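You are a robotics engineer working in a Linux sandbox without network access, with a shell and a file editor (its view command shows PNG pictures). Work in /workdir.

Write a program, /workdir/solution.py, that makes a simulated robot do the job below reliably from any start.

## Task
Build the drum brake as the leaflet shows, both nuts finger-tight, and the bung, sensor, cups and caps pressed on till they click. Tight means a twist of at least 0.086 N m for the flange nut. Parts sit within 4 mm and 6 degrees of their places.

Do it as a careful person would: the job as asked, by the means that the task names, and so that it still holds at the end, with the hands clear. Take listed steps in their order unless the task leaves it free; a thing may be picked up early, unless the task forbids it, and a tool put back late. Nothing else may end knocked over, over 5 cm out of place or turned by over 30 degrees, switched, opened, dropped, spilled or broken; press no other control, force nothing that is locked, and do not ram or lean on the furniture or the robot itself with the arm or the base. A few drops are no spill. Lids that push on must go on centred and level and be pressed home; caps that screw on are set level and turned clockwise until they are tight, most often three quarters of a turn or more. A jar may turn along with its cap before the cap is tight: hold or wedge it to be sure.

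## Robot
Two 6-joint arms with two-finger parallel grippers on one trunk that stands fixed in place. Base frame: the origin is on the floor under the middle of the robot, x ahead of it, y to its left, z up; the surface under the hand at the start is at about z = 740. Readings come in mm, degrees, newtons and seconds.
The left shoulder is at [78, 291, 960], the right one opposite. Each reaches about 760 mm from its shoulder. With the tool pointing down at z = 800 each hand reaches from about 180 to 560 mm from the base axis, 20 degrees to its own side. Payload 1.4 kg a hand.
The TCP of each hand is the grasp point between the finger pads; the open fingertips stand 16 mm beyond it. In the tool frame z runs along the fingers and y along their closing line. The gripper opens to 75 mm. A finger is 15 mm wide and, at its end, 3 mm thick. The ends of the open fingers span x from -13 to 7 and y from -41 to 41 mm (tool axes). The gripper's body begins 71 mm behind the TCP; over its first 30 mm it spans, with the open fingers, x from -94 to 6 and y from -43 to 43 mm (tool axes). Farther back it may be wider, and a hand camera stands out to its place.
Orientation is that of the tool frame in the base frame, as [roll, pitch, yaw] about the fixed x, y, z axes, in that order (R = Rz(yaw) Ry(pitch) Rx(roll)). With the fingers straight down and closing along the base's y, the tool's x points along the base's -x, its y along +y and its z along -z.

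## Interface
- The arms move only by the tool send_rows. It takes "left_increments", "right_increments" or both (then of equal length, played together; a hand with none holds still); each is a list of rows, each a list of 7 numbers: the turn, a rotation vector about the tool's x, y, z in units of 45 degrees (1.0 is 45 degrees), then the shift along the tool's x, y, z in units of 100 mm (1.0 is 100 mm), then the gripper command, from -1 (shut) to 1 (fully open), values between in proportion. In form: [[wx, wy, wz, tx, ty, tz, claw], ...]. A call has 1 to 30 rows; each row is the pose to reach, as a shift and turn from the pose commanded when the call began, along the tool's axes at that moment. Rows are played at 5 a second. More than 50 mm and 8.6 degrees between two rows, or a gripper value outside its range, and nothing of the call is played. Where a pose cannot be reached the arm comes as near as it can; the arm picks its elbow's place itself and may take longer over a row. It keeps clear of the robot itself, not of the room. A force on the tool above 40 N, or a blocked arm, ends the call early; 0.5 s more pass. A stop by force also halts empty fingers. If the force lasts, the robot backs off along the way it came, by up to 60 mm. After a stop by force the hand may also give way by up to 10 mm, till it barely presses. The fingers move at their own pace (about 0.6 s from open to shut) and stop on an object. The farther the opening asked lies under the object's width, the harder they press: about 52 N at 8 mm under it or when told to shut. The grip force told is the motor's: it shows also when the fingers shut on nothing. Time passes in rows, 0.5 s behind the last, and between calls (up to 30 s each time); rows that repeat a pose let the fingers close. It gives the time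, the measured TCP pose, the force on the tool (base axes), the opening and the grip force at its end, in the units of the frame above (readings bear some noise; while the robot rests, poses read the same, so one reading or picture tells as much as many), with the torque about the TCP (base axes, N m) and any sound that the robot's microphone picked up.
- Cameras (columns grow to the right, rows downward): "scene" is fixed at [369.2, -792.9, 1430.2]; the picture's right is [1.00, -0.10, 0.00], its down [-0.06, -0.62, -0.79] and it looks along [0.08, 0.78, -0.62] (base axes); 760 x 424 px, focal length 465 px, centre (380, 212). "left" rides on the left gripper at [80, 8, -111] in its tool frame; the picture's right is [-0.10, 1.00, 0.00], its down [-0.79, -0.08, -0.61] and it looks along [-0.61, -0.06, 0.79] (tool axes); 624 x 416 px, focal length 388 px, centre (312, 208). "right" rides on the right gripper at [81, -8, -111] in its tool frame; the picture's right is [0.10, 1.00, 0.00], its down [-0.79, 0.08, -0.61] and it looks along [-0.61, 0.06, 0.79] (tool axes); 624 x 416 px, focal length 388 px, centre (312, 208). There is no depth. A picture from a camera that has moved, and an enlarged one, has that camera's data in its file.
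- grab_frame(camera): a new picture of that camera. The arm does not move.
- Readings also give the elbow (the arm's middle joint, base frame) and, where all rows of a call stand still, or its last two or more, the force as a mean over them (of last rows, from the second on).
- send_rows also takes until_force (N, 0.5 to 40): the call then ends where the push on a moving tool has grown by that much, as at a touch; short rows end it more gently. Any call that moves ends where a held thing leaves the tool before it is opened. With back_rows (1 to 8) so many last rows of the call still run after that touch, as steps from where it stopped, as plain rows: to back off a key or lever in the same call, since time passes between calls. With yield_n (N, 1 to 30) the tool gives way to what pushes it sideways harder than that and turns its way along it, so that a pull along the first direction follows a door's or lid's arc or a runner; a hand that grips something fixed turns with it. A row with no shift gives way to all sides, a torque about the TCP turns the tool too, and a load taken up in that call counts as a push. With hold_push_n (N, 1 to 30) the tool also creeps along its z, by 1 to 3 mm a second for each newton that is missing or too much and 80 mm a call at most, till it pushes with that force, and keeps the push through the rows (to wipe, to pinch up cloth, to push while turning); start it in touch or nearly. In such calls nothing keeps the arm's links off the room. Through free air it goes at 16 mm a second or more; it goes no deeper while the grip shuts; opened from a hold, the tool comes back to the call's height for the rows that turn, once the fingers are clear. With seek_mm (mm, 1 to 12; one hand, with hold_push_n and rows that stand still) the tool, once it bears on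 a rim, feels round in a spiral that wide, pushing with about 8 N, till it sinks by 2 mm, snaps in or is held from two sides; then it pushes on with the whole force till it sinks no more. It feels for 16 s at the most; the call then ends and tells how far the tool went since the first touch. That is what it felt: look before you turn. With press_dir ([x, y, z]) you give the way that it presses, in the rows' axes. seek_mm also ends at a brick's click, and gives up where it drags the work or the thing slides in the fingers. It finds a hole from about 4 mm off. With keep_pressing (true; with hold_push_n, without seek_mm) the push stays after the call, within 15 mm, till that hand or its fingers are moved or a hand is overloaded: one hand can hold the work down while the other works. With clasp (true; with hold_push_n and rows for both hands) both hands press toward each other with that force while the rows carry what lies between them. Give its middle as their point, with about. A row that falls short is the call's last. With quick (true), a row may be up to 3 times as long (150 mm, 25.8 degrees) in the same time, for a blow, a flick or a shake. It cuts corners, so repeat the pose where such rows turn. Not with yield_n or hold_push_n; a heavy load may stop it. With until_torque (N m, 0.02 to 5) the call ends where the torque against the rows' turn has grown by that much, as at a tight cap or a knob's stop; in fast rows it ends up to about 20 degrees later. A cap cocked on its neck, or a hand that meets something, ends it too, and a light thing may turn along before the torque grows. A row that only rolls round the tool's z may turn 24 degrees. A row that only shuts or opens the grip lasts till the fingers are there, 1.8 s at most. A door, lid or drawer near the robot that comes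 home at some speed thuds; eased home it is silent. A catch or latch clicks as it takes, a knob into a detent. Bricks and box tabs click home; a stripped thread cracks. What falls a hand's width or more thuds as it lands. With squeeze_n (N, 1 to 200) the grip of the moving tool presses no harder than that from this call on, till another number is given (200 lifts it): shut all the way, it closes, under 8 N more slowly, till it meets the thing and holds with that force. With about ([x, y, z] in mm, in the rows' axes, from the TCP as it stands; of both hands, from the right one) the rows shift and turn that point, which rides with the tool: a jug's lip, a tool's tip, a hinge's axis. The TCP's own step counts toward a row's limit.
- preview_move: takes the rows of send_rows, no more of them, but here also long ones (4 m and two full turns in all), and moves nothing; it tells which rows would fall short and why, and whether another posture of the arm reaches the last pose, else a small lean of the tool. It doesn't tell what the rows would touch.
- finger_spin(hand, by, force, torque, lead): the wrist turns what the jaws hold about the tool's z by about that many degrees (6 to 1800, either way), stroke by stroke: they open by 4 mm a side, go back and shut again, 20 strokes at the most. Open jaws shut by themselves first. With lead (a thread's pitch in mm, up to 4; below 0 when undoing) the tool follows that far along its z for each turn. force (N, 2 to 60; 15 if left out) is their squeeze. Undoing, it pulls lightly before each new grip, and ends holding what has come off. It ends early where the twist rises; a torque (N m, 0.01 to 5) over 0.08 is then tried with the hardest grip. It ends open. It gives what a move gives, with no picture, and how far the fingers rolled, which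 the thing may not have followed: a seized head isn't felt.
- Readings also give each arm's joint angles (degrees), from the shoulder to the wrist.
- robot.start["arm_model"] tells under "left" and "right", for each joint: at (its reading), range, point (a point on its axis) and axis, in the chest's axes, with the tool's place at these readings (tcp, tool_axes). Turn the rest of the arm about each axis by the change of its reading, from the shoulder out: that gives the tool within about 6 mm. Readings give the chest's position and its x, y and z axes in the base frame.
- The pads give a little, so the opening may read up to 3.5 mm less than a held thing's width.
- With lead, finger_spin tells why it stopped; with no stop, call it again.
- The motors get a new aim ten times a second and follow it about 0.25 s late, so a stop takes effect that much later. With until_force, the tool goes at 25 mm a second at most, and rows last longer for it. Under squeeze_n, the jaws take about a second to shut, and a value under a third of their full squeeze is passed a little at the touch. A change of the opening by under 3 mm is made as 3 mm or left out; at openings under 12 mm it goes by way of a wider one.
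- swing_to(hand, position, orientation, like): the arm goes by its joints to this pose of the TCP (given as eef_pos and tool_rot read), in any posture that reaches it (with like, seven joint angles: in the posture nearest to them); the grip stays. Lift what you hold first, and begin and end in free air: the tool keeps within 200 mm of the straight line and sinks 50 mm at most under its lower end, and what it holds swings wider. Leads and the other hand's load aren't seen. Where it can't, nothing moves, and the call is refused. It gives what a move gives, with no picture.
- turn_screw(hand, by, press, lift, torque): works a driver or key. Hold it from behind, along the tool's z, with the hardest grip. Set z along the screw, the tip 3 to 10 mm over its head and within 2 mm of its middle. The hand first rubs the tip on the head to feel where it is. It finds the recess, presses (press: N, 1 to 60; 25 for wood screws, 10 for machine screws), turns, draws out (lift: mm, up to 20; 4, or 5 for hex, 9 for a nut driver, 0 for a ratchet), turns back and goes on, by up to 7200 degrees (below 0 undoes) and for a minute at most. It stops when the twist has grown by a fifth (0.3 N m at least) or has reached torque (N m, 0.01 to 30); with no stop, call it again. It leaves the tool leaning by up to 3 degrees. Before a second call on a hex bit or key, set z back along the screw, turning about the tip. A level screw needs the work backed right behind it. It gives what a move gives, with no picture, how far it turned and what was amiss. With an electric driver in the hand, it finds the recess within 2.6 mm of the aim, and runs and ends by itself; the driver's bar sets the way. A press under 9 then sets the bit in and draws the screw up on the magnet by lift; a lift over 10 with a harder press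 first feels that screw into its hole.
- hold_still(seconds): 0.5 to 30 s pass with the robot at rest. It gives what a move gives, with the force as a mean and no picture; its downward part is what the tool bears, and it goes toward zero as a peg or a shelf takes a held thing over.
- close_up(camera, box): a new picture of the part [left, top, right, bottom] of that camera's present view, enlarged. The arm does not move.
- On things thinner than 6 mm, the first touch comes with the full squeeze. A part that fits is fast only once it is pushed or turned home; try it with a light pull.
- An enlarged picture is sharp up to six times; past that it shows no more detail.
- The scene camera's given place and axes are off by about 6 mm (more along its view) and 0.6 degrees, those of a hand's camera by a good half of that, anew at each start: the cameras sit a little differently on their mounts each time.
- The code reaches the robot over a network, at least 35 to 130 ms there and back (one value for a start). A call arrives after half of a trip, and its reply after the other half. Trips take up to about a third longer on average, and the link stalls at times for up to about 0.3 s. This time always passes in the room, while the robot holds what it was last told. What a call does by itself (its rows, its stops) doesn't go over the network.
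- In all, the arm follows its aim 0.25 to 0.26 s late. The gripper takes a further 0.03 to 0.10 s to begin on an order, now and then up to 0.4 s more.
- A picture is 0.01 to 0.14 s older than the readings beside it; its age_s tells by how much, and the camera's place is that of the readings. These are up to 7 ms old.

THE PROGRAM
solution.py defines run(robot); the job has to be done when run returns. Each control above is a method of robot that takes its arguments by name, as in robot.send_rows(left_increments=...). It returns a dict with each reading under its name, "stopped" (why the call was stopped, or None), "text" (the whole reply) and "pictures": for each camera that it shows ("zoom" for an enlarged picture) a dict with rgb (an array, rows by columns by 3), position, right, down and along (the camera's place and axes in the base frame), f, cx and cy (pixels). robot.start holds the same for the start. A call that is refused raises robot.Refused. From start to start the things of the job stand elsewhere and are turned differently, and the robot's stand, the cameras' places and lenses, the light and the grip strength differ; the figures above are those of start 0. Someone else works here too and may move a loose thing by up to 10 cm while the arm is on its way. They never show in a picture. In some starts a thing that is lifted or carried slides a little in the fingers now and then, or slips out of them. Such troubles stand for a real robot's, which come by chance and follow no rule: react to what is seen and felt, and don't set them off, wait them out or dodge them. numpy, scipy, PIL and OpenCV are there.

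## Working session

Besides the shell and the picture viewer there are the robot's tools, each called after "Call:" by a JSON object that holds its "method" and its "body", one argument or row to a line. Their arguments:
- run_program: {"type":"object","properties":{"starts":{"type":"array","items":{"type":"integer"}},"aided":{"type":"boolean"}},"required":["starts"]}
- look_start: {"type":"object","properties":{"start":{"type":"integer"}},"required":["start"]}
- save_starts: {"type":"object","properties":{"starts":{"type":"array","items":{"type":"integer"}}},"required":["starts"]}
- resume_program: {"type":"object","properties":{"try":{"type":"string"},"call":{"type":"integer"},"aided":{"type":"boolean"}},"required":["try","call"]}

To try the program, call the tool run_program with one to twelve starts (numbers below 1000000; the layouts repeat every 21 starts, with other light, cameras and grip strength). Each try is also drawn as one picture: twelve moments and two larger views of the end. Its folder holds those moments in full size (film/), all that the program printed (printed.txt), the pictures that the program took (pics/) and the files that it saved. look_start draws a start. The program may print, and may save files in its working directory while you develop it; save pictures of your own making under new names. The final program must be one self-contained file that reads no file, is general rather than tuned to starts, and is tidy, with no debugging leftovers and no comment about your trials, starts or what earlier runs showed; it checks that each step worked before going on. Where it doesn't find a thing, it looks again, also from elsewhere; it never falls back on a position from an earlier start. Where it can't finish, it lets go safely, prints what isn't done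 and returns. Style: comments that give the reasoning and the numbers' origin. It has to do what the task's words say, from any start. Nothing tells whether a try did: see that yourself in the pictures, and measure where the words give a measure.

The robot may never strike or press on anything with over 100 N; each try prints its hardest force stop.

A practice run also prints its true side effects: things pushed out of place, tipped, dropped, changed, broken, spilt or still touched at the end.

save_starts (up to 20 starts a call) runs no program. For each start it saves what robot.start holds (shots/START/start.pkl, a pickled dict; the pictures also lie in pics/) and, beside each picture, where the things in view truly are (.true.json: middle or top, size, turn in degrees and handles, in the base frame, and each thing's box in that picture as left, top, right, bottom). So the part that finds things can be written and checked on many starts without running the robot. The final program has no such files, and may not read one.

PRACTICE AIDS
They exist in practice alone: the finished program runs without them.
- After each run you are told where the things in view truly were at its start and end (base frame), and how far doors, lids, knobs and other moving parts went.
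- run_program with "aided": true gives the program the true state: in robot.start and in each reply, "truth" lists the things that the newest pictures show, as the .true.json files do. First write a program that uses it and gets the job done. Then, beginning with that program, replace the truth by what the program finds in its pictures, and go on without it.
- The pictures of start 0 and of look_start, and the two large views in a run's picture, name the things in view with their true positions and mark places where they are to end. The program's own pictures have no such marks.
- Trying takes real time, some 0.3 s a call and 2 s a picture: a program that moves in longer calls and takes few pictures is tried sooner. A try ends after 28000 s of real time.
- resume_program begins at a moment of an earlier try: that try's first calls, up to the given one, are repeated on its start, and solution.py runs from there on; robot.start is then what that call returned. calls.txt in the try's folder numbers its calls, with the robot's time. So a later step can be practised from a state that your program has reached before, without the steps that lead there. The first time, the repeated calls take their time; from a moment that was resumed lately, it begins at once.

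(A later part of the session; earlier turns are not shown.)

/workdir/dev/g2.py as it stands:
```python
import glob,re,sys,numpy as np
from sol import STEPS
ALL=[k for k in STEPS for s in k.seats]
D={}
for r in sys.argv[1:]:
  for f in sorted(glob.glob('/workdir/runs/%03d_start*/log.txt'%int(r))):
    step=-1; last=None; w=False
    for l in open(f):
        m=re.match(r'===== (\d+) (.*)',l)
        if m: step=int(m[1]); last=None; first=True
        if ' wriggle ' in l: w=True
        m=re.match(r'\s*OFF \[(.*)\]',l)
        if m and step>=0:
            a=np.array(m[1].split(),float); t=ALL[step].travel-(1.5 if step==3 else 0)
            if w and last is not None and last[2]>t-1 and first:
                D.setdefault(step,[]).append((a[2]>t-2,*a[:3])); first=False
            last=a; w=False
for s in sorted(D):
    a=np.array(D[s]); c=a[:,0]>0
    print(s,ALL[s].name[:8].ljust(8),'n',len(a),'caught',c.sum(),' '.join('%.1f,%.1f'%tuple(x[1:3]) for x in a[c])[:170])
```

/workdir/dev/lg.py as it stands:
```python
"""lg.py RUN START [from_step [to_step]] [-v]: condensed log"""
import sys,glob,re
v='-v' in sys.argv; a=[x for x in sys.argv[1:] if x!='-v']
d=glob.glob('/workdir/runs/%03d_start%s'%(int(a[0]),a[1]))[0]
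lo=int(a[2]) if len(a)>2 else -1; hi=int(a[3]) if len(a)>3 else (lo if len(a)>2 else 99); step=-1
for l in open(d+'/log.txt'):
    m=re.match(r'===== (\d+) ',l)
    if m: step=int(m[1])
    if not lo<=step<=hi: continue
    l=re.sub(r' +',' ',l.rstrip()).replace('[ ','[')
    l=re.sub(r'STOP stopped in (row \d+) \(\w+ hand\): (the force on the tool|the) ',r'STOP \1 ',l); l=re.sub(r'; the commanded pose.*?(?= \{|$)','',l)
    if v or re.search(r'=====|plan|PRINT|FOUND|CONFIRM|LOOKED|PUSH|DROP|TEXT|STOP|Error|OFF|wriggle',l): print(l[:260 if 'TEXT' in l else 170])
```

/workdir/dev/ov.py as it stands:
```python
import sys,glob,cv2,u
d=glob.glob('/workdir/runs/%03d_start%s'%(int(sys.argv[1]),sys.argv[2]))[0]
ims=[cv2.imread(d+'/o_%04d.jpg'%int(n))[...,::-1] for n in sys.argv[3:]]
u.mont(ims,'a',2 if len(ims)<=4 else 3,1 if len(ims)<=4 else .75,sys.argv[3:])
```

Call:
{"method": "run_program", "body": {
  "starts": [43,46,47,50,51,52,53,55,57,58]
}}

```text
start 43: the program ran to its end; ended at 1830 s after 1058 calls; force stops 0; side effects: none; picture: runs/046_start43/film.png
truly, at the start (base frame, mm): wheel cylinder middle [398.0, 240.0, 757.0], turned -89.0 degrees; anchor block middle [471.0, 382.0, 749.0], turned -110.0 degrees; anchor cover plate middle [540.0, 403.0, 754.0], turned -92.0 degrees; leading brake shoe middle [524.0, 176.0, 756.0], turned -84.0 degrees; green hold-down spring middle [559.0, -255.0, 747.0], turned -66.0 degrees; trailing brake shoe middle [510.0, -89.0, 756.0], turned -107.0 degrees; green hold-down spring middle [615.0, -249.0, 747.0], turned -63.0 degrees; handbrake lever middle [689.0, 399.0, 760.0], turned -2.0 degrees; adjuster pawl middle [655.0, 402.0, 760.0], turned -2.0 degrees; adjuster strut middle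 [592.0, 401.0, 757.0], turned -92.0 degrees; red return spring middle [757.0, -275.0, 746.0], turned -87.0 degrees; blue return spring middle [689.0, -283.0, 746.0], turned -99.0 degrees; spring cup middle [443.0, -276.0, 744.0], turned -62.0 degrees; teal pivot cap middle [465.0, -218.0, 745.0], turned -80.0 degrees; flange nut middle [344.0, 105.0, 746.0], turned -68.0 degrees; spring cup middle [545.0, -330.0, 744.0], turned -73.0 degrees
truly, at the end (base frame, mm): wheel cylinder middle [607.0, 40.0, 785.0], turned 90.0 degrees; anchor block middle [457.0, 40.0, 777.0], turned 90.0 degrees; anchor cover plate middle [457.0, 40.0, 788.0], turned -90.0 degrees; leading brake shoe middle [533.0, 103.0, 784.0], turned -90.0 degrees; trailing brake shoe middle [533.0, -23.0, 784.0], turned -90.0 degrees; green hold-down spring middle [535.0, -39.0, 793.0], turned 12.0 degrees; handbrake lever middle [539.0, -12.0, 793.0], turned -90.0 degrees; adjuster pawl middle [568.0, 87.0, 793.0], turned -89.0 degrees; adjuster strut middle [565.0, 39.0, 793.0], turned -91.0 degrees; red return spring middle [583.0, 40.0, 795.0], turned -91.0 degrees; blue return spring middle [479.0, 39.0, 792.0], turned -91.0 degrees; spring cup middle [535.0, 119.0, 805.0], turned -45.0 degrees; teal pivot cap middle [583.0, -21.0, 797.0], turned -36.0 degrees; flange nut middle [457.0, 55.0, 795.0], turned -53.0 degrees; spring cup middle [535.0, -39.0, 805.0], turned 106.0 degrees; teal pivot cap middle [584.0, 100.0, 797.0], turned 37.0 degrees
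hold-down spring: it isn't where it was seen
red spring: the fingers didn't get hold of it
The brake is built.

start 46: the program ran to its end; ended at 1867 s after 1049 calls; force stops 0; side effects: none; picture: runs/046_start46/film.png
truly, at the start (base frame, mm): wheel cylinder middle [387.0, 199.0, 757.0], turned -107.0 degrees; anchor block middle [419.0, 331.0, 749.0], turned -88.0 degrees; anchor cover plate middle [515.0, 376.0, 754.0], turned -62.0 degrees; leading brake shoe middle [628.0, 167.0, 756.0], turned -114.0 degrees; green hold-down spring middle [491.0, -264.0, 747.0], turned -97.0 degrees; trailing brake shoe middle [593.0, -117.0, 756.0], turned -76.0 degrees; green hold-down spring middle [391.0, -294.0, 747.0], turned -107.0 degrees; handbrake lever middle [645.0, 448.0, 760.0], turned 28.0 degrees; adjuster pawl middle [615.0, 433.0, 760.0], turned 28.0 degrees; adjuster strut middle [560.0, 401.0, 757.0], turned -62.0 degrees; red return spring middle [602.0, -263.0, 746.0], turned -92.0 degrees; blue return spring middle [662.0, -248.0, 746.0], turned -117.0 degrees; spring cup middle [562.0, -314.0, 744.0], turned -80.0 degrees; teal pivot cap middle [428.0, -132.0, 745.0], turned -96.0 degrees; flange nut middle [396.0, 39.0, 746.0], turned -98.0 degrees; spring cup middle [428.0, -201.0, 744.0], turned -82.0 degrees
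truly, at the end (base frame, mm): wheel cylinder middle [607.0, 40.0, 785.0], turned -90.0 degrees; leading brake shoe middle [532.0, 103.0, 784.0], turned -90.0 degrees; green hold-down spring middle [535.0, -39.0, 793.0], turned -25.0 degrees; trailing brake shoe middle [533.0, -23.0, 784.0], turned -90.0 degrees; handbrake lever middle [539.0, -12.0, 793.0], turned -90.0 degrees; adjuster strut middle [564.0, 41.0, 793.0], turned -90.0 degrees; red return spring middle [582.0, 41.0, 795.0], turned 91.0 degrees; spring cup middle [535.0, -39.0, 805.0], turned 82.0 degrees; teal pivot cap middle [583.0, -20.0, 797.0], turned -83.0 degrees; ribbed parts rest middle [587.0, 415.0, 746.0], turned -62.0 degrees
flange nut: it isn't where it was seen
The brake is built.

start 47: the program ran to its end; ended at 1740 s after 958 calls; force stops 0; side effects: none; picture: runs/046_start47/film.png
truly, at the start (base frame, mm): wheel cylinder middle [391.0, 205.0, 757.0], turned -111.0 degrees; anchor block middle [374.0, 301.0, 749.0], turned -60.0 degrees; anchor cover plate middle [476.0, 391.0, 754.0], turned -82.0 degrees; leading brake shoe middle [554.0, 253.0, 756.0], turned -93.0 degrees; green hold-down spring middle [638.0, -200.0, 747.0], turned -119.0 degrees; trailing brake shoe middle [499.0, -114.0, 756.0], turned -85.0 degrees; green hold-down spring middle [408.0, -307.0, 747.0], turned -101.0 degrees; handbrake lever middle [624.0, 412.0, 760.0], turned 8.0 degrees; adjuster pawl middle [590.0, 409.0, 760.0], turned 8.0 degrees; adjuster strut middle [528.0, 398.0, 757.0], turned -82.0 degrees; red return spring middle [723.0, -223.0, 746.0], turned -67.0 degrees; blue return spring middle [611.0, -303.0, 746.0], turned -63.0 degrees;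 spring cup middle [544.0, -241.0, 744.0], turned -66.0 degrees; teal pivot cap middle [361.0, -82.0, 745.0], turned -121.0 degrees; flange nut middle [459.0, 174.0, 746.0], turned -109.0 degrees; spring cup middle [365.0, -276.0, 744.0], turned -56.0 degrees
truly, at the end (base frame, mm): wheel cylinder middle [607.0, 40.0, 785.0], turned -90.0 degrees; anchor cover plate middle [457.0, 40.0, 788.0], turned -90.0 degrees; leading brake shoe middle [533.0, 103.0, 784.0], turned -90.0 degrees; trailing brake shoe middle [533.0, -23.0, 784.0], turned -90.0 degrees; green hold-down spring middle [535.0, 116.0, 793.0], turned -88.0 degrees; handbrake lever middle [540.0, -12.0, 793.0], turned -90.0 degrees; adjuster pawl middle [567.0, 87.0, 793.0], turned -90.0 degrees; adjuster strut middle [565.0, 39.0, 793.0], turned -89.0 degrees; red return spring middle [584.0, 41.0, 795.0], turned -90.0 degrees; blue return spring middle [479.0, 40.0, 792.0], turned -90.0 degrees; spring cup middle [535.0, -39.0, 805.0], turned -7.0 degrees; teal pivot cap middle [584.0, 100.0, 797.0], turned -47.0 degrees; flange nut middle [457.0, 25.0, 795.0], turned -170.0 degrees; spring cup middle [535.0, 119.0, 805.0], turned -41.0 degrees; teal pivot cap middle [584.0, -20.0, 797.0], turned -105.0 degrees; flange nut middle [457.0, 55.0, 795.0], turned -51.0 degrees
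The brake is built.

start 50: the program ran to its end; ended at 1870 s after 989 calls; force stops 0; side effects: none; picture: runs/046_start50/film.png
truly, at the start (base frame, mm): wheel cylinder middle [399.0, 202.0, 757.0], turned -119.0 degrees; anchor block middle [323.0, 289.0, 749.0], turned -83.0 degrees; anchor cover plate middle [449.0, 381.0, 754.0], turned -70.0 degrees; leading brake shoe middle [539.0, 240.0, 756.0], turned -99.0 degrees; green hold-down spring middle [621.0, -256.0, 747.0], turned -124.0 degrees; trailing brake shoe middle [580.0, -145.0, 756.0], turned -75.0 degrees; green hold-down spring middle [443.0, -195.0, 747.0], turned -73.0 degrees; handbrake lever middle [589.0, 431.0, 760.0], turned 20.0 degrees; adjuster pawl middle [557.0, 422.0, 760.0], turned 20.0 degrees; adjuster strut middle [498.0, 398.0, 757.0], turned -70.0 degrees; red return spring middle [728.0, -234.0, 746.0], turned -92.0 degrees; blue return spring middle [560.0, -343.0, 746.0], turned -111.0 degrees; spring cup middle [445.0, -264.0, 744.0], turned -77.0 degrees; teal pivot cap middle [446.0, -158.0, 745.0], turned -93.0 degrees; flange nut middle [340.0, 117.0, 746.0], turned -84.0 degrees; spring cup middle [430.0, -314.0, 744.0], turned -109.0 degrees
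truly, at the end (base frame, mm): wheel cylinder middle [607.0, 40.0, 785.0], turned -90.0 degrees; anchor block middle [457.0, 40.0, 777.0], turned -90.0 degrees; anchor cover plate middle [457.0, 40.0, 788.0], turned -90.0 degrees; leading brake shoe middle [533.0, 102.0, 784.0], turned -90.0 degrees; green hold-down spring middle [534.0, -37.0, 793.0], turned -47.0 degrees; trailing brake shoe middle [531.0, -22.0, 784.0], turned -90.0 degrees; handbrake lever middle [538.0, -12.0, 793.0], turned -90.0 degrees; adjuster strut middle [564.0, 42.0, 793.0], turned -91.0 degrees; red return spring middle [583.0, 41.0, 795.0], turned 89.0 degrees; spring cup middle [535.0, -39.0, 805.0], turned -171.0 degrees; teal pivot cap middle [582.0, -20.0, 797.0], turned -80.0 degrees; flange nut middle [457.0, 55.0, 795.0], turned -129.0 degrees; ribbed parts rest middle [526.0, 408.0, 746.0], turned -70.0 degrees
wheel cylinder: it has slipped out of the fingers
The brake is built.

start 51: the program ran to its end; ended at 1712 s after 965 calls; force stops 0; side effects: none; picture: runs/046_start51/film.png
truly, at the start (base frame, mm): wheel cylinder middle [370.0, 208.0, 757.0], turned -100.0 degrees; anchor block middle [386.0, 353.0, 749.0], turned -104.0 degrees; anchor cover plate middle [539.0, 354.0, 754.0], turned -55.0 degrees; leading brake shoe middle [567.0, 195.0, 756.0], turned -80.0 degrees; green hold-down spring middle [440.0, -261.0, 747.0], turned -53.0 degrees; trailing brake shoe middle [557.0, -162.0, 756.0], turned -85.0 degrees; green hold-down spring middle [431.0, -198.0, 747.0], turned -86.0 degrees; handbrake lever middle [662.0, 439.0, 760.0], turned 35.0 degrees; adjuster pawl middle [633.0, 421.0, 760.0], turned 35.0 degrees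; adjuster strut middle [582.0, 383.0, 757.0], turned -55.0 degrees; red return spring middle [615.0, -340.0, 746.0], turned -94.0 degrees; blue return spring middle [566.0, -282.0, 746.0], turned -96.0 degrees; spring cup middle [396.0, -247.0, 744.0], turned -115.0 degrees; teal pivot cap middle [430.0, -89.0, 745.0], turned -128.0 degrees; flange nut middle [422.0, 184.0, 746.0], turned -64.0 degrees; spring cup middle [444.0, -331.0, 744.0], turned -93.0 degrees
truly, at the end (base frame, mm): wheel cylinder middle [607.0, 40.0, 785.0], turned -90.0 degrees; anchor block middle [457.0, 40.0, 777.0], turned 90.0 degrees; anchor cover plate middle [457.0, 40.0, 788.0], turned -90.0 degrees; leading brake shoe middle [533.0, 103.0, 784.0], turned -90.0 degrees; green hold-down spring middle [534.0, -40.0, 793.0], turned 21.0 degrees; trailing brake shoe middle [533.0, -23.0, 784.0], turned -90.0 degrees; green hold-down spring middle [535.0, 117.0, 793.0], turned -86.0 degrees; handbrake lever middle [540.0, -12.0, 793.0], turned -90.0 degrees; adjuster pawl middle [567.0, 87.0, 793.0], turned -90.0 degrees; adjuster strut middle [564.0, 41.0, 793.0], turned -89.0 degrees; red return spring middle [584.0, 41.0, 795.0], turned 90.0 degrees; blue return spring middle [479.0, 41.0, 792.0], turned -90.0 degrees; spring cup middle [535.0, -39.0, 805.0], turned 139.0 degrees; teal pivot cap middle [583.0, 100.0, 797.0], turned -128.0 degrees; flange nut middle [457.0, 25.0, 795.0], turned -115.0 degrees; spring cup middle [535.0, 119.0, 805.0], turned -77.0 degrees
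The brake is built.

start 52: the program ran to its end; ended at 1810 s after 977 calls; force stops 0; side effects: none; picture: runs/046_start52/film.png
truly, at the start (base frame, mm): wheel cylinder middle [360.0, 226.0, 757.0], turned -63.0 degrees; anchor block middle [398.0, 355.0, 749.0], turned -57.0 degrees; anchor cover plate middle [541.0, 362.0, 754.0], turned -71.0 degrees; leading brake shoe middle [522.0, 211.0, 756.0], turned -100.0 degrees; green hold-down spring middle [420.0, -172.0, 747.0], turned -102.0 degrees; trailing brake shoe middle [537.0, -121.0, 756.0], turned -95.0 degrees; green hold-down spring middle [387.0, -255.0, 747.0], turned -96.0 degrees; handbrake lever middle [682.0, 411.0, 760.0], turned 19.0 degrees; adjuster strut middle [590.0, 379.0, 757.0], turned -71.0 degrees; red return spring middle [644.0, -292.0, 746.0], turned -100.0 degrees; blue return spring middle [571.0, -281.0, 746.0], turned -77.0 degrees; spring cup middle [468.0, -202.0, 744.0], turned -127.0 degrees; teal pivot cap middle [326.0, -85.0, 745.0], turned -86.0 degrees; flange nut middle [381.0, 111.0, 746.0], turned -56.0 degrees; spring cup middle [491.0, -369.0, 744.0], turned -118.0 degrees; teal pivot cap middle [451.0, -274.0, 745.0], turned -90.0 degrees
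truly, at the end (base frame, mm): wheel cylinder middle [607.0, 40.0, 785.0], turned 90.0 degrees; anchor block middle [457.0, 40.0, 777.0], turned -90.0 degrees; anchor cover plate middle [457.0, 40.0, 788.0], turned -90.0 degrees; leading brake shoe middle [532.0, 103.0, 784.0], turned -90.0 degrees; green hold-down spring middle [534.0, 119.0, 793.0], turned -105.0 degrees; trailing brake shoe middle [533.0, -22.0, 784.0], turned -90.0 degrees; handbrake lever middle [540.0, -11.0, 793.0], turned -90.0 degrees; adjuster pawl middle [567.0, 88.0, 793.0], turned -90.0 degrees; adjuster strut middle [564.0, 41.0, 793.0], turned -89.0 degrees; red return spring middle [584.0, 42.0, 795.0], turned 90.0 degrees; blue return spring middle [479.0, 39.0, 792.0], turned -90.0 degrees; spring cup middle [535.0, 119.0, 805.0], turned -126.0 degrees; teal pivot cap middle [583.0, 101.0, 797.0], turned 3.0 degrees; flange nut middle [457.0, 55.0, 795.0], turned -106.0 degrees; spring cup middle [535.0, -39.0, 805.0], turned -148.0 degrees; teal pivot cap middle [584.0, -20.0, 797.0], turned -60.0 degrees
hold-down spring: it isn't where it was seen
The brake is built.

start 53: the program ran to its end; ended at 1825 s after 981 calls; force stops 0; side effects: none; picture: runs/046_start53/film.png
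truly, at the start (base frame, mm): wheel cylinder middle [357.0, 231.0, 757.0], turned -97.0 degrees; anchor block middle [373.0, 364.0, 749.0], turned -101.0 degrees; anchor cover plate middle [448.0, 368.0, 754.0], turned -94.0 degrees; leading brake shoe middle [536.0, 185.0, 756.0], turned -103.0 degrees; green hold-down spring middle [531.0, -251.0, 747.0], turned -93.0 degrees; trailing brake shoe middle [534.0, -160.0, 756.0], turned -85.0 degrees; green hold-down spring middle [456.0, -340.0, 747.0], turned -57.0 degrees; handbrake lever middle [596.0, 357.0, 760.0], turned -4.0 degrees; adjuster pawl middle [563.0, 362.0, 760.0], turned -4.0 degrees; adjuster strut middle [500.0, 364.0, 757.0], turned -94.0 degrees; red return spring middle [659.0, -332.0, 746.0], turned -116.0 degrees; blue return spring middle [572.0, -272.0, 746.0], turned -98.0 degrees; spring cup middle [415.0, -138.0, 744.0], turned -96.0 degrees; teal pivot cap middle [359.0, -128.0, 745.0], turned -119.0 degrees; flange nut middle [407.0, 164.0, 746.0], turned -76.0 degrees; spring cup middle [321.0, -320.0, 744.0], turned -97.0 degrees
truly, at the end (base frame, mm): wheel cylinder middle [607.0, 40.0, 785.0], turned 90.0 degrees; anchor cover plate middle [457.0, 40.0, 788.0], turned 89.0 degrees; leading brake shoe middle [533.0, 102.0, 784.0], turned -90.0 degrees; green hold-down spring middle [533.0, -40.0, 793.0], turned -33.0 degrees; trailing brake shoe middle [533.0, -23.0, 784.0], turned -90.0 degrees; handbrake lever middle [539.0, -13.0, 793.0], turned -90.0 degrees; adjuster pawl middle [567.0, 87.0, 793.0], turned -90.0 degrees; adjuster strut middle [565.0, 40.0, 793.0], turned -90.0 degrees; red return spring middle [584.0, 39.0, 795.0], turned -91.0 degrees; blue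 return spring middle [478.0, 40.0, 792.0], turned 90.0 degrees; teal pivot cap middle [583.0, 100.0, 797.0], turned -45.0 degrees; flange nut middle [457.0, 55.0, 795.0], turned -55.0 degrees; spring cup middle [535.0, -39.0, 805.0], turned 173.0 degrees; teal pivot cap middle [584.0, -20.0, 797.0], turned -79.0 degrees; flange nut middle [457.0, 25.0, 795.0], turned -110.0 degrees; wheel speed sensor middle [508.0, 69.0, 787.0], turned -90.0 degrees
wheel cylinder: it isn't where it was seen
trailing shoe: it isn't where it was seen
The brake is built.

start 55: the program ran to its end; ended at 1781 s after 970 calls; force stops 0; side effects: none; picture: runs/046_start55/film.png
truly, at the start (base frame, mm): wheel cylinder middle [415.0, 206.0, 757.0], turned -104.0 degrees; anchor block middle [456.0, 345.0, 749.0], turned -105.0 degrees; anchor cover plate middle [538.0, 390.0, 754.0], turned -85.0 degrees; leading brake shoe middle [553.0, 189.0, 756.0], turned -94.0 degrees; green hold-down spring middle [486.0, -260.0, 747.0], turned -118.0 degrees; trailing brake shoe middle [594.0, -111.0, 756.0], turned -61.0 degrees; green hold-down spring middle [576.0, -368.0, 747.0], turned -87.0 degrees; handbrake lever middle [686.0, 403.0, 760.0], turned 5.0 degrees; adjuster pawl middle [652.0, 402.0, 760.0], turned 5.0 degrees; adjuster strut middle [590.0, 395.0, 757.0], turned -85.0 degrees; red return spring middle [643.0, -324.0, 746.0], turned -92.0 degrees; blue return spring middle [578.0, -266.0, 746.0], turned -59.0 degrees; spring cup middle [481.0, -216.0, 744.0], turned -96.0 degrees; teal pivot cap middle [472.0, -111.0, 745.0], turned -61.0 degrees; flange nut middle [395.0, 54.0, 746.0], turned -117.0 degrees; spring cup middle [444.0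, -349.0, 744.0], turned -73.0 degrees
truly, at the end (base frame, mm): wheel cylinder middle [607.0, 40.0, 785.0], turned 89.0 degrees; leading brake shoe middle [533.0, 102.0, 784.0], turned -90.0 degrees; trailing brake shoe middle [533.0, -23.0, 784.0], turned -90.0 degrees; green hold-down spring middle [535.0, -39.0, 793.0], turned -12.0 degrees; handbrake lever middle [540.0, -12.0, 793.0], turned -90.0 degrees; adjuster strut middle [564.0, 41.0, 793.0], turned -89.0 degrees; red return spring middle [584.0, 39.0, 795.0], turned 89.0 degrees; teal pivot cap middle [584.0, -20.0, 797.0], turned -76.0 degrees; spring cup middle [535.0, -39.0, 805.0], turned 169.0 degrees; ribbed parts rest middle [620.0, 397.0, 746.0], turned -85.0 degrees
hold-down spring: it isn't where it was seen
The brake is built.

start 57: the program ran to its end; ended at 1079 s after 322 calls; force stops 0; side effects: none; picture: runs/046_start57/film.png
truly, at the start (base frame, mm): wheel cylinder middle [344.0, 224.0, 757.0], turned -55.0 degrees; anchor block middle [350.0, 362.0, 749.0], turned -62.0 degrees; anchor cover plate middle [521.0, 427.0, 754.0], turned -115.0 degrees; leading brake shoe middle [546.0, 231.0, 756.0], turned -96.0 degrees; green hold-down spring middle [503.0, -204.0, 747.0], turned -66.0 degrees; trailing brake shoe middle [520.0, -95.0, 756.0], turned -79.0 degrees; green hold-down spring middle [644.0, -320.0, 747.0], turned -102.0 degrees; handbrake lever middle [657.0, 364.0, 760.0], turned -25.0 degrees; adjuster pawl middle [627.0, 380.0, 760.0], turned -25.0 degrees; adjuster strut middle [569.0, 405.0, 757.0], turned -115.0 degrees; red return spring middle [657.0, -223.0, 746.0], turned -93.0 degrees; blue return spring middle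 [570.0, -282.0, 746.0], turned -117.0 degrees; spring cup middle [333.0, -156.0, 744.0], turned -87.0 degrees; teal pivot cap middle [327.0, -105.0, 745.0], turned -71.0 degrees; flange nut middle [379.0, 1.0, 746.0], turned -121.0 degrees; spring cup middle [453.0, -234.0, 744.0], turned -71.0 degrees
truly, at the end (base frame, mm): wheel cylinder middle [452.0, 231.0, 753.0], turned -102.0 degrees; anchor block middle [457.0, 40.0, 777.0], turned -90.0 degrees; anchor cover plate middle [521.0, 427.0, 754.0], turned -115.0 degrees; leading brake shoe middle [340.0, 102.0, 756.0], turned -180.0 degrees; green hold-down spring middle [503.0, -204.0, 747.0], turned -66.0 degrees; trailing brake shoe middle [520.0, -95.0, 756.0], turned -79.0 degrees; green hold-down spring middle [644.0, -320.0, 747.0], turned -102.0 degrees; handbrake lever middle [657.0, 364.0, 760.0], turned -25.0 degrees; adjuster pawl middle [627.0, 380.0, 760.0], turned -25.0 degrees; adjuster strut middle [569.0, 405.0, 757.0], turned -115.0 degrees; red return spring middle [657.0, -223.0, 746.0], turned -93.0 degrees; blue return spring middle [570.0, -282.0, 746.0], turned -117.0 degrees; spring cup middle [333.0, -156.0, 744.0], turned -87.0 degrees; teal pivot cap middle [327.0, -105.0, 745.0], turned -71.0 degrees; flange nut middle [379.0, 1.0, 746.0], turned -121.0 degrees; spring cup middle [453.0, -234.0, 744.0], turned -71.0 degrees
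wheel cylinder: it has slipped out of the fingers
wheel cylinder: it isn't where it was seen
Stopped: the wheel cylinder couldn't be fitted.
Not fitted: wheel cylinder, leading shoe, trailing shoe, cover plate, flange nut, flange nut, hold-down spring, hold-down spring, spring cup, spring cup, pawl, handbrake lever, strut, red spring, blue spring, pivot cap, pivot cap.

start 58: the program ran to its end; ended at 1876 s after 1044 calls; force stops 1, the hardest at 40 N; side effects: none; picture: runs/046_start58/film.png
truly, at the start (base frame, mm): wheel cylinder middle [441.0, 170.0, 757.0], turned -91.0 degrees; anchor block middle [354.0, 328.0, 749.0], turned -67.0 degrees; anchor cover plate middle [445.0, 377.0, 754.0], turned -99.0 degrees; leading brake shoe middle [571.0, 160.0, 756.0], turned -107.0 degrees; green hold-down spring middle [397.0, -269.0, 747.0], turned -114.0 degrees; trailing brake shoe middle [511.0, -116.0, 756.0], turned -72.0 degrees; green hold-down spring middle [548.0, -284.0, 747.0], turned -124.0 degrees; handbrake lever middle [592.0, 353.0, 760.0], turned -9.0 degrees; adjuster pawl middle [559.0, 360.0, 760.0], turned -9.0 degrees; adjuster strut middle [496.0, 368.0, 757.0], turned -99.0 degrees; red return spring middle [759.0, -254.0, 746.0], turned -117.0 degrees; blue return spring middle [594.0, -322.0, 746.0], turned -99.0 degrees; spring cup middle [341.0, -256.0, 744.0], turned -102.0 degrees; teal pivot cap middle [327.0, -133.0, 745.0], turned -111.0 degrees; flange nut middle [347.0, 157.0, 746.0], turned -119.0 degrees; spring cup middle [392.0, -360.0, 744.0], turned -61.0 degrees
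truly, at the end (base frame, mm): wheel cylinder middle [607.0, 41.0, 785.0], turned -90.0 degrees; anchor block middle [457.0, 40.0, 777.0], turned -90.0 degrees; anchor cover plate middle [457.0, 40.0, 788.0], turned -90.0 degrees; leading brake shoe middle [533.0, 103.0, 784.0], turned -90.0 degrees; green hold-down spring middle [534.0, 117.0, 793.0], turned -98.0 degrees; trailing brake shoe middle [532.0, -22.0, 784.0], turned -89.0 degrees; handbrake lever middle [538.0, -11.0, 793.0], turned -90.0 degrees; adjuster pawl middle [567.0, 87.0, 793.0], turned -91.0 degrees; adjuster strut middle [564.0, 41.0, 793.0], turned -90.0 degrees; red return spring middle [584.0, 41.0, 795.0], turned -91.0 degrees; blue return spring middle [478.0, 39.0, 792.0], turned -91.0 degrees; spring cup middle [535.0, -39.0, 805.0], turned 152.0 degrees; teal pivot cap middle [584.0, 100.0, 797.0], turned -22.0 degrees; flange nut middle [457.0, 55.0, 795.0], turned -112.0 degrees; spring cup middle [535.0, 119.0, 805.0], turned -32.0 degrees; teal pivot cap middle [583.0, -19.0, 797.0], turned -47.0 degrees
flange nut: it isn't where it was seen
red spring: the fingers didn't get hold of it
red spring: the fingers didn't get hold of it
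red spring: it has slipped out of the fingers
The brake is built.
```

```bash
cd /workdir/dev; python3 lg.py 46 57 3 3 | cut -c1-170 | head -70; python3 g2.py 46
```

```text
===== 3 wheel cylinder
plan wheel cylinder [345.5 221.8 740.0] 34 0 left cost 2.8 lean 23 w26 in 0 out 0 (array([-22.1, -7.4, -42.7]), array([22.7, -4.6, 109.1])) (46, 46)
PRINT 163 wheel cylinder: it has slipped out of the fingers
FOUND wheel cylinder [449.2 230.1 755.1] 169 137 score 0.41 rough
 OFF [-166.5 194.3 2.0 166.0 -18.3 55.6]
 OFF [-166.6 194.3 2.3 166.7 -17.7 55.0]
CONFIRM wheel cylinder True [450.6 229.9 756.8] 168 144
LOOKED for wheel cylinder True calls 7 cpu 22
plan wheel cylinder [440.8 232.0 770.4] 168 144 NONE None
plan wheel cylinder [440.4 231.8 770.3] 168 144 NONE None
185 glide l by [0.4 -0.2 -14.6] miss [0.4 0.1 10.0] 0.2 f[-0.7 0.6 -1.8] w6.2 STOP row 4 changed by as much as was asked {'until_force': 6}
plan wheel cylinder [440.3 231.8 770.3] 168 144 NONE None
PRINT 190 wheel cylinder: it isn't where it was seen
192 travel l by [-41.9 42.7 75.8] miss [45.1 -43.5 -67.2] 92.3 f[-2.6 0.8 -1.8] w38.2 STOP out of reach TEXT left hand out of reach, approached as far as the arm can: row
194 travel l by [-94.9 52.6 65.7] miss [95.1 -52.6 -52.0] 92.3 f[3.7 -1.0 -1.4] w38.2 STOP out of reach TEXT left hand out of reach, approached as far as the arm can: row
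FOUND wheel cylinder [447.8 230.4 757.0] 167 0 score 0.40
 OFF [-158.5 192.2 -28.0 0.0 -0.1 -12.8]
 OFF [-155.2 191.5 -28.6 0.1 -0.1 -12.0]
CONFIRM wheel cylinder False [451.2 229.6 756.6] 168 0
FOUND wheel cylinder [547.4 -121.1 757.0] 112 0 score 0.45
 OFF [-58.4 -158.7 -28.1 0.0 -0.1 -67.4]
 OFF [-58.0 -158.4 -28.1 0.0 -0.0 -67.3]
CONFIRM wheel cylinder False [547.4 -121.1 757.0] 112 0
LOOKED for wheel cylinder False calls 131 cpu 398
===== False []
PRINT 321 Stopped: the wheel cylinder couldn't be fitted.
PRINT 322 Not fitted: wheel cylinder, leading shoe, trailing shoe, cover plate, flange nut, flange nut, hold-down spring, hold-down spring, spring cup, spring cup, pawl, 
0 sensor   n 10 caught 2 -2.4,0.3 -1.7,-0.2
1 bung     n 10 caught 10 0.6,-0.4 0.5,-0.3 -0.1,2.1 0.0,1.9 0.4,-0.4 0.5,-0.3 0.6,-0.4 0.4,-0.2 1.2,-0.8 -1.5,1.1
2 anchor b n 10 caught 1 -1.4,2.4
3 wheel cy n 9 caught 5 1.2,0.1 2.3,-0.1 3.4,-0.1 -0.6,0.5 2.3,0.0
4 leading  n 9 caught 3 0.0,3.4 0.1,1.0 2.8,-0.6
5 trailing n 9 caught 2 3.2,-1.3 1.7,0.8
6 cover pl n 9 caught 1 0.0,3.1
7 flange n n 9 caught 0 
8 flange n n 9 caught 0 
9 hold-dow n 9 caught 0 
10 hold-dow n 9 caught 1 1.2,0.5
11 spring c n 9 caught 0 
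12 spring c n 9 caught 1 3.1,0.4
13 pawl     n 9 caught 1 0.7,-1.0
14 handbrak n 9 caught 2 0.6,3.1 1.3,1.3
15 strut    n 9 caught 0 
16 red spri n 9 caught 2 2.1,-3.3 -0.1,-1.0
17 blue spr n 9 caught 0 
18 pivot ca n 9 caught 5 0.5,-2.5 1.2,-1.8 -2.3,-3.6 -0.3,-1.1 1.8,-2.7
19 pivot ca n 9 caught 4 0.5,-3.4 0.4,0.3 0.7,-0.0 1.0,-0.3
```

```bash
cd /workdir/dev; python3 lg.py 46 58 16 16 | grep -v "OFF\|wriggle" | cut -c1-200; grep -n "STOP" ../runs/046_start58/log.txt | grep -v "changed by as\|twist\|torque" | cut -c1-250
```

```text
===== 16 red spring
plan red spring [760.0 -259.9 740.0] 152 0 NONE None
PRINT 865 red spring: the fingers didn't get hold of it
FOUND red spring [762.9 -277.7 745.8] 151 0 score 0.82
CONFIRM red spring True [764.6 -277.4 745.7] 152 0
LOOKED for red spring True calls 7 cpu 17
plan red spring [764.6 -277.4 739.9] 152 0 NONE None
PRINT 884 red spring: the fingers didn't get hold of it
FOUND red spring [767.1 -277.1 745.8] 131 0 score 0.79
CONFIRM red spring True [766.9 -277.7 745.8] 131 0
LOOKED for red spring True calls 7 cpu 17
plan red spring [766.9 -277.7 740.0] 131 0 NONE None
plan red spring [726.3 -278.4 740.1] 130 0 right cost 10.8 lean 52 w12 in 0 out 0 (array([42.1, 34.0, 31.9]), array([51.5, -8.2, -6.5])) (31.8, 31.8) RELAY [360.0 100.0]
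PRINT 912 red spring: it has slipped out of the fingers
FOUND red spring [576.2 -151.5 745.8] 110 0 score 0.74
CONFIRM red spring True [577.0 -150.8 745.8] 109 0
LOOKED for red spring True calls 7 cpu 17
plan red spring [577.0 -150.9 740.1] 109 0 right cost 8.8 lean 20 w12 in 0 out 0 (array([20.0, 1.1, 3.1]), array([19.8, -2.9, -8.0])) (31.8, 31.8) RELAY [360.0 100.0]
936 glide r by [-0.6 0.2 -14.6] miss [0.7 0.3 13.9] 0.2 f[-1.2 -0.5 1.2] w10.6 STOP row 3 changed by as much as was asked {'until_force': 6}
plan red spring [361.0 102.3 740.2] -45 0 left cost 7.2 lean 32 w64 in 0 out 0 (array([31.2, -7.2, -11.5]), array([28.5, 14.9, 25.5])) (75, 75)
===== True [array([0.9, 0.3, 0.8, 0.4, -1.5, -0.4])]
148:108  wriggle l by [ 1.7 -2.9 -4.4] miss [ 0.7 -1.0  6.0] 0.6 f[ 3.2 -2.4  3.2] w16.3 STOP stopped in row 6 (left hand): the force on the tool passed its limit at 40 N (the readings are from after the 
```

```bash
cd /workdir/dev; python3 lg.py 46 57 3 3 -v | cut -c1-190 | sed -n 8,62p; ls ../runs/046_start57/o_01[5-9]*; python3 lg.py 46 58 1 1 -v | cut -c1-330 | sed -n 8,50p
```

```text
156 glide l by [-0.1 -0.1 -1.6] miss [0.4 0.0 -1.4] 0.2 f[-2.2 -0.6 1.6] w46.0
157 glide l by [-0.2 -0.0 0.6] miss [0.1 0.1 -0.9] 0.0 f[-1.0 -0.5 0.3] w46.0
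158 glide l by [-0.2 -0.1 0.8] miss [0.2 -0.1 -0.7] 0.1 f[-0.5 0.0 -0.6] w46.0
159 glide l by [-0.1 0.0 0.6] miss [0.7 -0.1 -0.3] 0.1 f[-0.5 0.2 0.4] w46.0
160 send l [349.6 225.8 774.5] r-41 tw0.01 f[1.9 -1.2 5.0] w25.0
161 glide l by [0.0 0.0 40.0] miss [5.1 -2.5 -9.2] 1.6 f[0.2 0.3 -4.0] w25.0 {'until_force': 20.0}
 see wheel cyli q0.71 moved [-0.7 1.0 -0.2 0.2 0.0 -0.2]
PRINT 163 wheel cylinder: it has slipped out of the fingers
164 travel l by [-0.4 1.7 40.7] miss [-1.0 -1.1 -0.5] 0.4 f[-1.8 1.2 0.0] w0.0
 see backing pl q0.72 moved [-1.1 2.8 -2.9 0.5 0.2 -0.0]
FOUND wheel cylinder [449.2 230.1 755.1] 169 137 score 0.41 rough
167 travel l by [80.5 46.2 -29.2] miss [0.0 1.8 -1.7] 0.6 f[1.8 0.2 -0.2] w0.0
 see backing pl q0.42
 see wheel cyli q0.62 moved [3.6 -0.9 2.2 -0.2 5.7 1.0]
 OFF [-166.5 194.3 2.0 166.0 -18.3 55.6]
169 travel l by [-9.8 -67.1 4.5] miss [0.8 0.0 0.2] 0.6 f[-0.3 -0.7 0.3] w0.0
 see backing pl q0.00
 see wheel cyli q0.59
 OFF [-166.6 194.3 2.3 166.7 -17.7 55.0]
CONFIRM wheel cylinder True [450.6 229.9 756.8] 168 144
LOOKED for wheel cylinder True calls 7 cpu 22
plan wheel cylinder [440.8 232.0 770.4] 168 144 NONE None
171 travel l by [127.7 58.7 -46.0] miss [-2.6 -1.6 1.5] 0.4 f[-1.9 -0.3 -0.3] w26.0
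 see leading sh q0.80 moved [5.6 -1.2 0.6 0.1 -0.3 3.5]
plan wheel cylinder [440.4 231.8 770.3] 168 144 NONE None
173 travel l by [6.1 -0.3 -0.9] miss [-2.1 -1.4 2.7] 0.3 f[-0.3 -0.6 1.0] w26.0
 see leading sh q0.81
175 glide l by [6.7 1.4 -36.0] miss [-0.9 -0.8 0.9] 0.2 f[-3.1 0.4 -0.4] w26.0
 see leading sh q0.79 moved [0.1 0.9 -0.0 0.1 -0.0 0.1]
177 glide l by [0.9 1.6 -19.5] miss [1.6 -0.6 -0.9] 0.1 f[-1.6 0.2 1.4] w26.0 {'until_force': 9.0}
178 send l [557.1 260.5 778.7] r2 tw0.00 f[-3.2 0.3 1.1] w6.5
179 glide l by [0.0 0.0 40.0] miss [-0.4 0.4 -5.7] 0.5 f[2.7 -0.6 -3.5] w6.5 {'until_force': 20.0}
 see leading sh q0.75 moved [0.8 0.0 0.5 -0.8 -0.1 2.7]
182 travel l by [-183.1 -163.7 -14.5] miss [-0.5 0.5 2.5] 0.3 f[0.2 -0.2 -1.7] w6.2
 see backing pl q0.65 moved [0.1 -1.3 1.3 -0.3 -0.1 0.0]
 see leading sh q0.79 moved [-0.1 0.9 -1.4 -0.1 -1.4 3.0]
184 glide l by [0.5 -4.9 -14.5] miss [-0.4 0.2 -1.4] 0.7 f[-1.0 1.3 -2.2] w6.2
185 glide l by [0.4 -0.2 -14.6] miss [0.4 0.1 10.0] 0.2 f[-0.7 0.6 -1.8] w6.2 STOP row 4 changed by as much as was asked {'until_force': 6}
186 send l [374.7 93.4 780.7] r-57 tw0.00 f[-1.7 0.5 0.4] w26.2
187 glide l by [0.0 0.0 45.0] miss [-0.7 0.4 -2.2] 0.3 f[0.5 0.0 -0.3] w26.2
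 see leading sh q0.78
plan wheel cylinder [440.3 231.8 770.3] 168 144 NONE None
189 travel l by [87.4 107.8 9.4] miss [17.1 -8.6 -3.8] 5.2 f[-4.4 1.4 -0.8] w38.2
 see wheel cyli q0.42 moved [-5.2 0.4 -0.4 0.1 0.5 -0.2]
PRINT 190 wheel cylinder: it isn't where it was seen
192 travel l by [-41.9 42.7 75.8] miss [45.1 -43.5 -67.2] 92.3 f[-2.6 0.8 -1.8] w38.2 STOP out of reach TEXT left hand out of reach, approached as far as the arm can: row 1 (row 1: joint 4 a
194 travel l by [-94.9 52.6 65.7] miss [95.1 -52.6 -52.0] 92.3 f[3.7 -1.0 -1.4] w38.2 STOP out of reach TEXT left hand out of reach, approached as far as the arm can: row 1 (row 1: joint 4 a
195 travel l by [-9.8 37.1 52.7] miss [-10.9 0.7 7.3] 5.0 f[3.4 -0.3 0.6] w38.2
 see backing pl q0.77 moved [-0.6 1.1 -1.5 0.3 0.2 -0.1]
FOUND wheel cylinder [447.8 230.4 757.0] 167 0 score 0.40
197 travel l by [-34.8 40.7 -35.8] miss [-1.6 1.7 0.1] 0.9 f[2.4 -0.3 -0.5] w38.2
 see backing pl q0.45
 see wheel cyli q0.39
 OFF [-158.5 192.2 -28.0 0.0 -0.1 -12.8]
199 travel l by [-10.5 -66.5 1.0] miss [0.3 0.7 0.3] 0.6 f[-1.3 1.1 -0.4] w38.2
../runs/046_start57/o_0150.jpg
../runs/046_start57/o_0152.jpg
../runs/046_start57/o_0154.jpg
../runs/046_start57/o_0162.jpg
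../runs/046_start57/o_0165.jpg
../runs/046_start57/o_0168.jpg
../runs/046_start57/o_0170.jpg
../runs/046_start57/o_0172.jpg
../runs/046_start57/o_0174.jpg
../runs/046_start57/o_0176.jpg
../runs/046_start57/o_0180.jpg
../runs/046_start57/o_0183.jpg
../runs/046_start57/o_0188.jpg
../runs/046_start57/o_0190.jpg
../runs/046_start57/o_0196.jpg
../runs/046_start57/o_0198.jpg
91 glide l by [-0.6 -0.3 0.8] miss [-0.5 -0.2 -1.5] 0.2 f[1.0 -0.2 0.1] w39.3
92 glide l by [0.2 0.1 1.0] miss [-0.1 -0.0 -0.9] 0.1 f[0.6 1.3 0.0] w39.3
93 glide l by [0.2 0.0 1.0] miss [-0.0 0.0 -0.7] 0.0 f[0.9 0.8 -0.9] w39.3
94 glide l by [0.1 0.0 0.7] miss [0.3 0.1 -0.1] 0.0 f[0.1 0.2 -0.4] w39.3
95 send l [482.0 480.3 766.2] r4 tw-0.01 f[0.0 0.6 0.6] w15.4
96 glide l by [0.0 0.0 40.0] miss [-1.4 -0.6 -1.7] 0.1 f[0.3 0.0 -0.9] w15.4 {'until_force': 20.0}
 see bung q0.74 moved [1.1 0.5 -0.4 0.0 0.4 -0.0]
99 travel l by [26.2 -461.5 12.3] miss [2.0 1.7 3.2] 0.6 f[0.1 0.5 -0.4] w15.4
 see backing pl q0.75 moved [1.5 1.7 0.7 0.0 -0.0 0.3]
 see bung q0.54
 OFF [0.5 0.1 22.7 -0.2 -0.2 0.2]
101 glide l by [-0.5 -0.1 -14.5] miss [-1.0 0.7 -1.5] 0.2 f[0.3 -0.6 0.3] w16.3
 see backing pl q0.75
 see bung q0.69
 OFF [-1.5 1.2 6.7 0.0 -0.2 0.2]
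103 wriggle l by [0.7 -0.7 -7.5] miss [-1.6 -0.9 3.3] 0.2 f[-1.2 0.3 7.5] w16.3
 see backing pl q0.71 moved [-1.0 -1.5 -0.9 -0.1 0.1 -0.1]
 see bung q0.70
 OFF [-1.5 1.1 3.4 0.3 -0.2 0.1]
105 glide l by [1.4 -1.1 14.8] miss [3.5 -2.6 -1.1] 0.7 f[-2.7 1.6 0.6] w16.3
106 glide l by [-3.7 2.8 -9.0] miss [-2.1 1.2 -4.7] 1.0 f[2.9 -2.0 0.1] w16.3
 see backing pl q0.72 moved [-0.7 -1.4 -0.1 -0.1 0.1 -0.1]
 see bung q0.73
 OFF [-1.9 2.8 3.6 0.5 0.2 0.0]
108 wriggle l by [1.7 -2.9 -4.4] miss [0.7 -1.0 6.0] 0.6 f[3.2 -2.4 3.2] w16.3 STOP row 6 passed its limit at 40 N (the readings are from after the
 see backing pl q0.74 moved [0.1 -0.9 1.1 -0.1 -0.1 -0.1]
 see bung q0.72
 OFF [0.4 -0.3 4.2 0.1 0.0 -0.0]
110 send l [507.6 17.1 798.0] r0 tw-0.02 f[0.4 0.3 7.1] w16.3
111 send l [507.3 17.2 794.6] r0 tw-0.00 f[-3.3 2.5 12.9] w16.3
112 send l [507.1 17.2 791.3] r0 tw0.00 f[-2.6 0.8 20.4] w16.3 TEXT heard: snap
113 send l [507.3 16.5 793.9] r0 tw-0.01 f[-3.3 1.3 -0.3] w16.3
 see backing pl q0.70 moved [-0.9 -0.9 -0.8 -0.0 0.2 -0.1]
 see bung q0.79
 OFF [0.7 -0.4 -1.4 0.2 -0.1 -0.0]
115 send l [508.1 17.1 794.6] r0 tw0.03 f[-1.9 1.6 2.0] w38.4
116 glide l by [0.0 0.0 45.0] miss [0.4 -0.7 -3.4] 0.2 f[0.5 -1.1 -1.7] w38.4
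 see backing pl q0.76
 see bung q0.79
 OFF [0.2 -0.1 -0.4 -0.2 -0.8 -0.1]
===== True [array([0.2, -0.1, -0.4, -0.2, -0.8, -0.1])]
#### ckpt call 117 step 2 t 269.1 cpu 98 rss 284
```

```bash
cd /workdir/dev; python3 ov.py 46 57 168 170 190 198; grep -n "^19[24] " ../runs/046_start57/log.txt | cut -c1-420
```

```text
276:192  travel l by [-41.9  42.7  75.8] miss [ 45.1 -43.5 -67.2] 92.3 f[-2.6  0.8 -1.8] w38.2 STOP out of reach TEXT left hand out of reach, approached as far as the arm can: row 1 (row 1: joint 4 at its end (1 is at the shoulder); short by 18.0 mm and 2.0 degrees)
277:194  travel l by [-94.9  52.6  65.7] miss [ 95.1 -52.6 -52.0] 92.3 f[ 3.7 -1.0 -1.4] w38.2 STOP out of reach TEXT left hand out of reach, approached as far as the arm can: row 1 (row 1: joint 4 at its end (1 is at the shoulder); short by 29.0 mm and 3.0 degrees)
```

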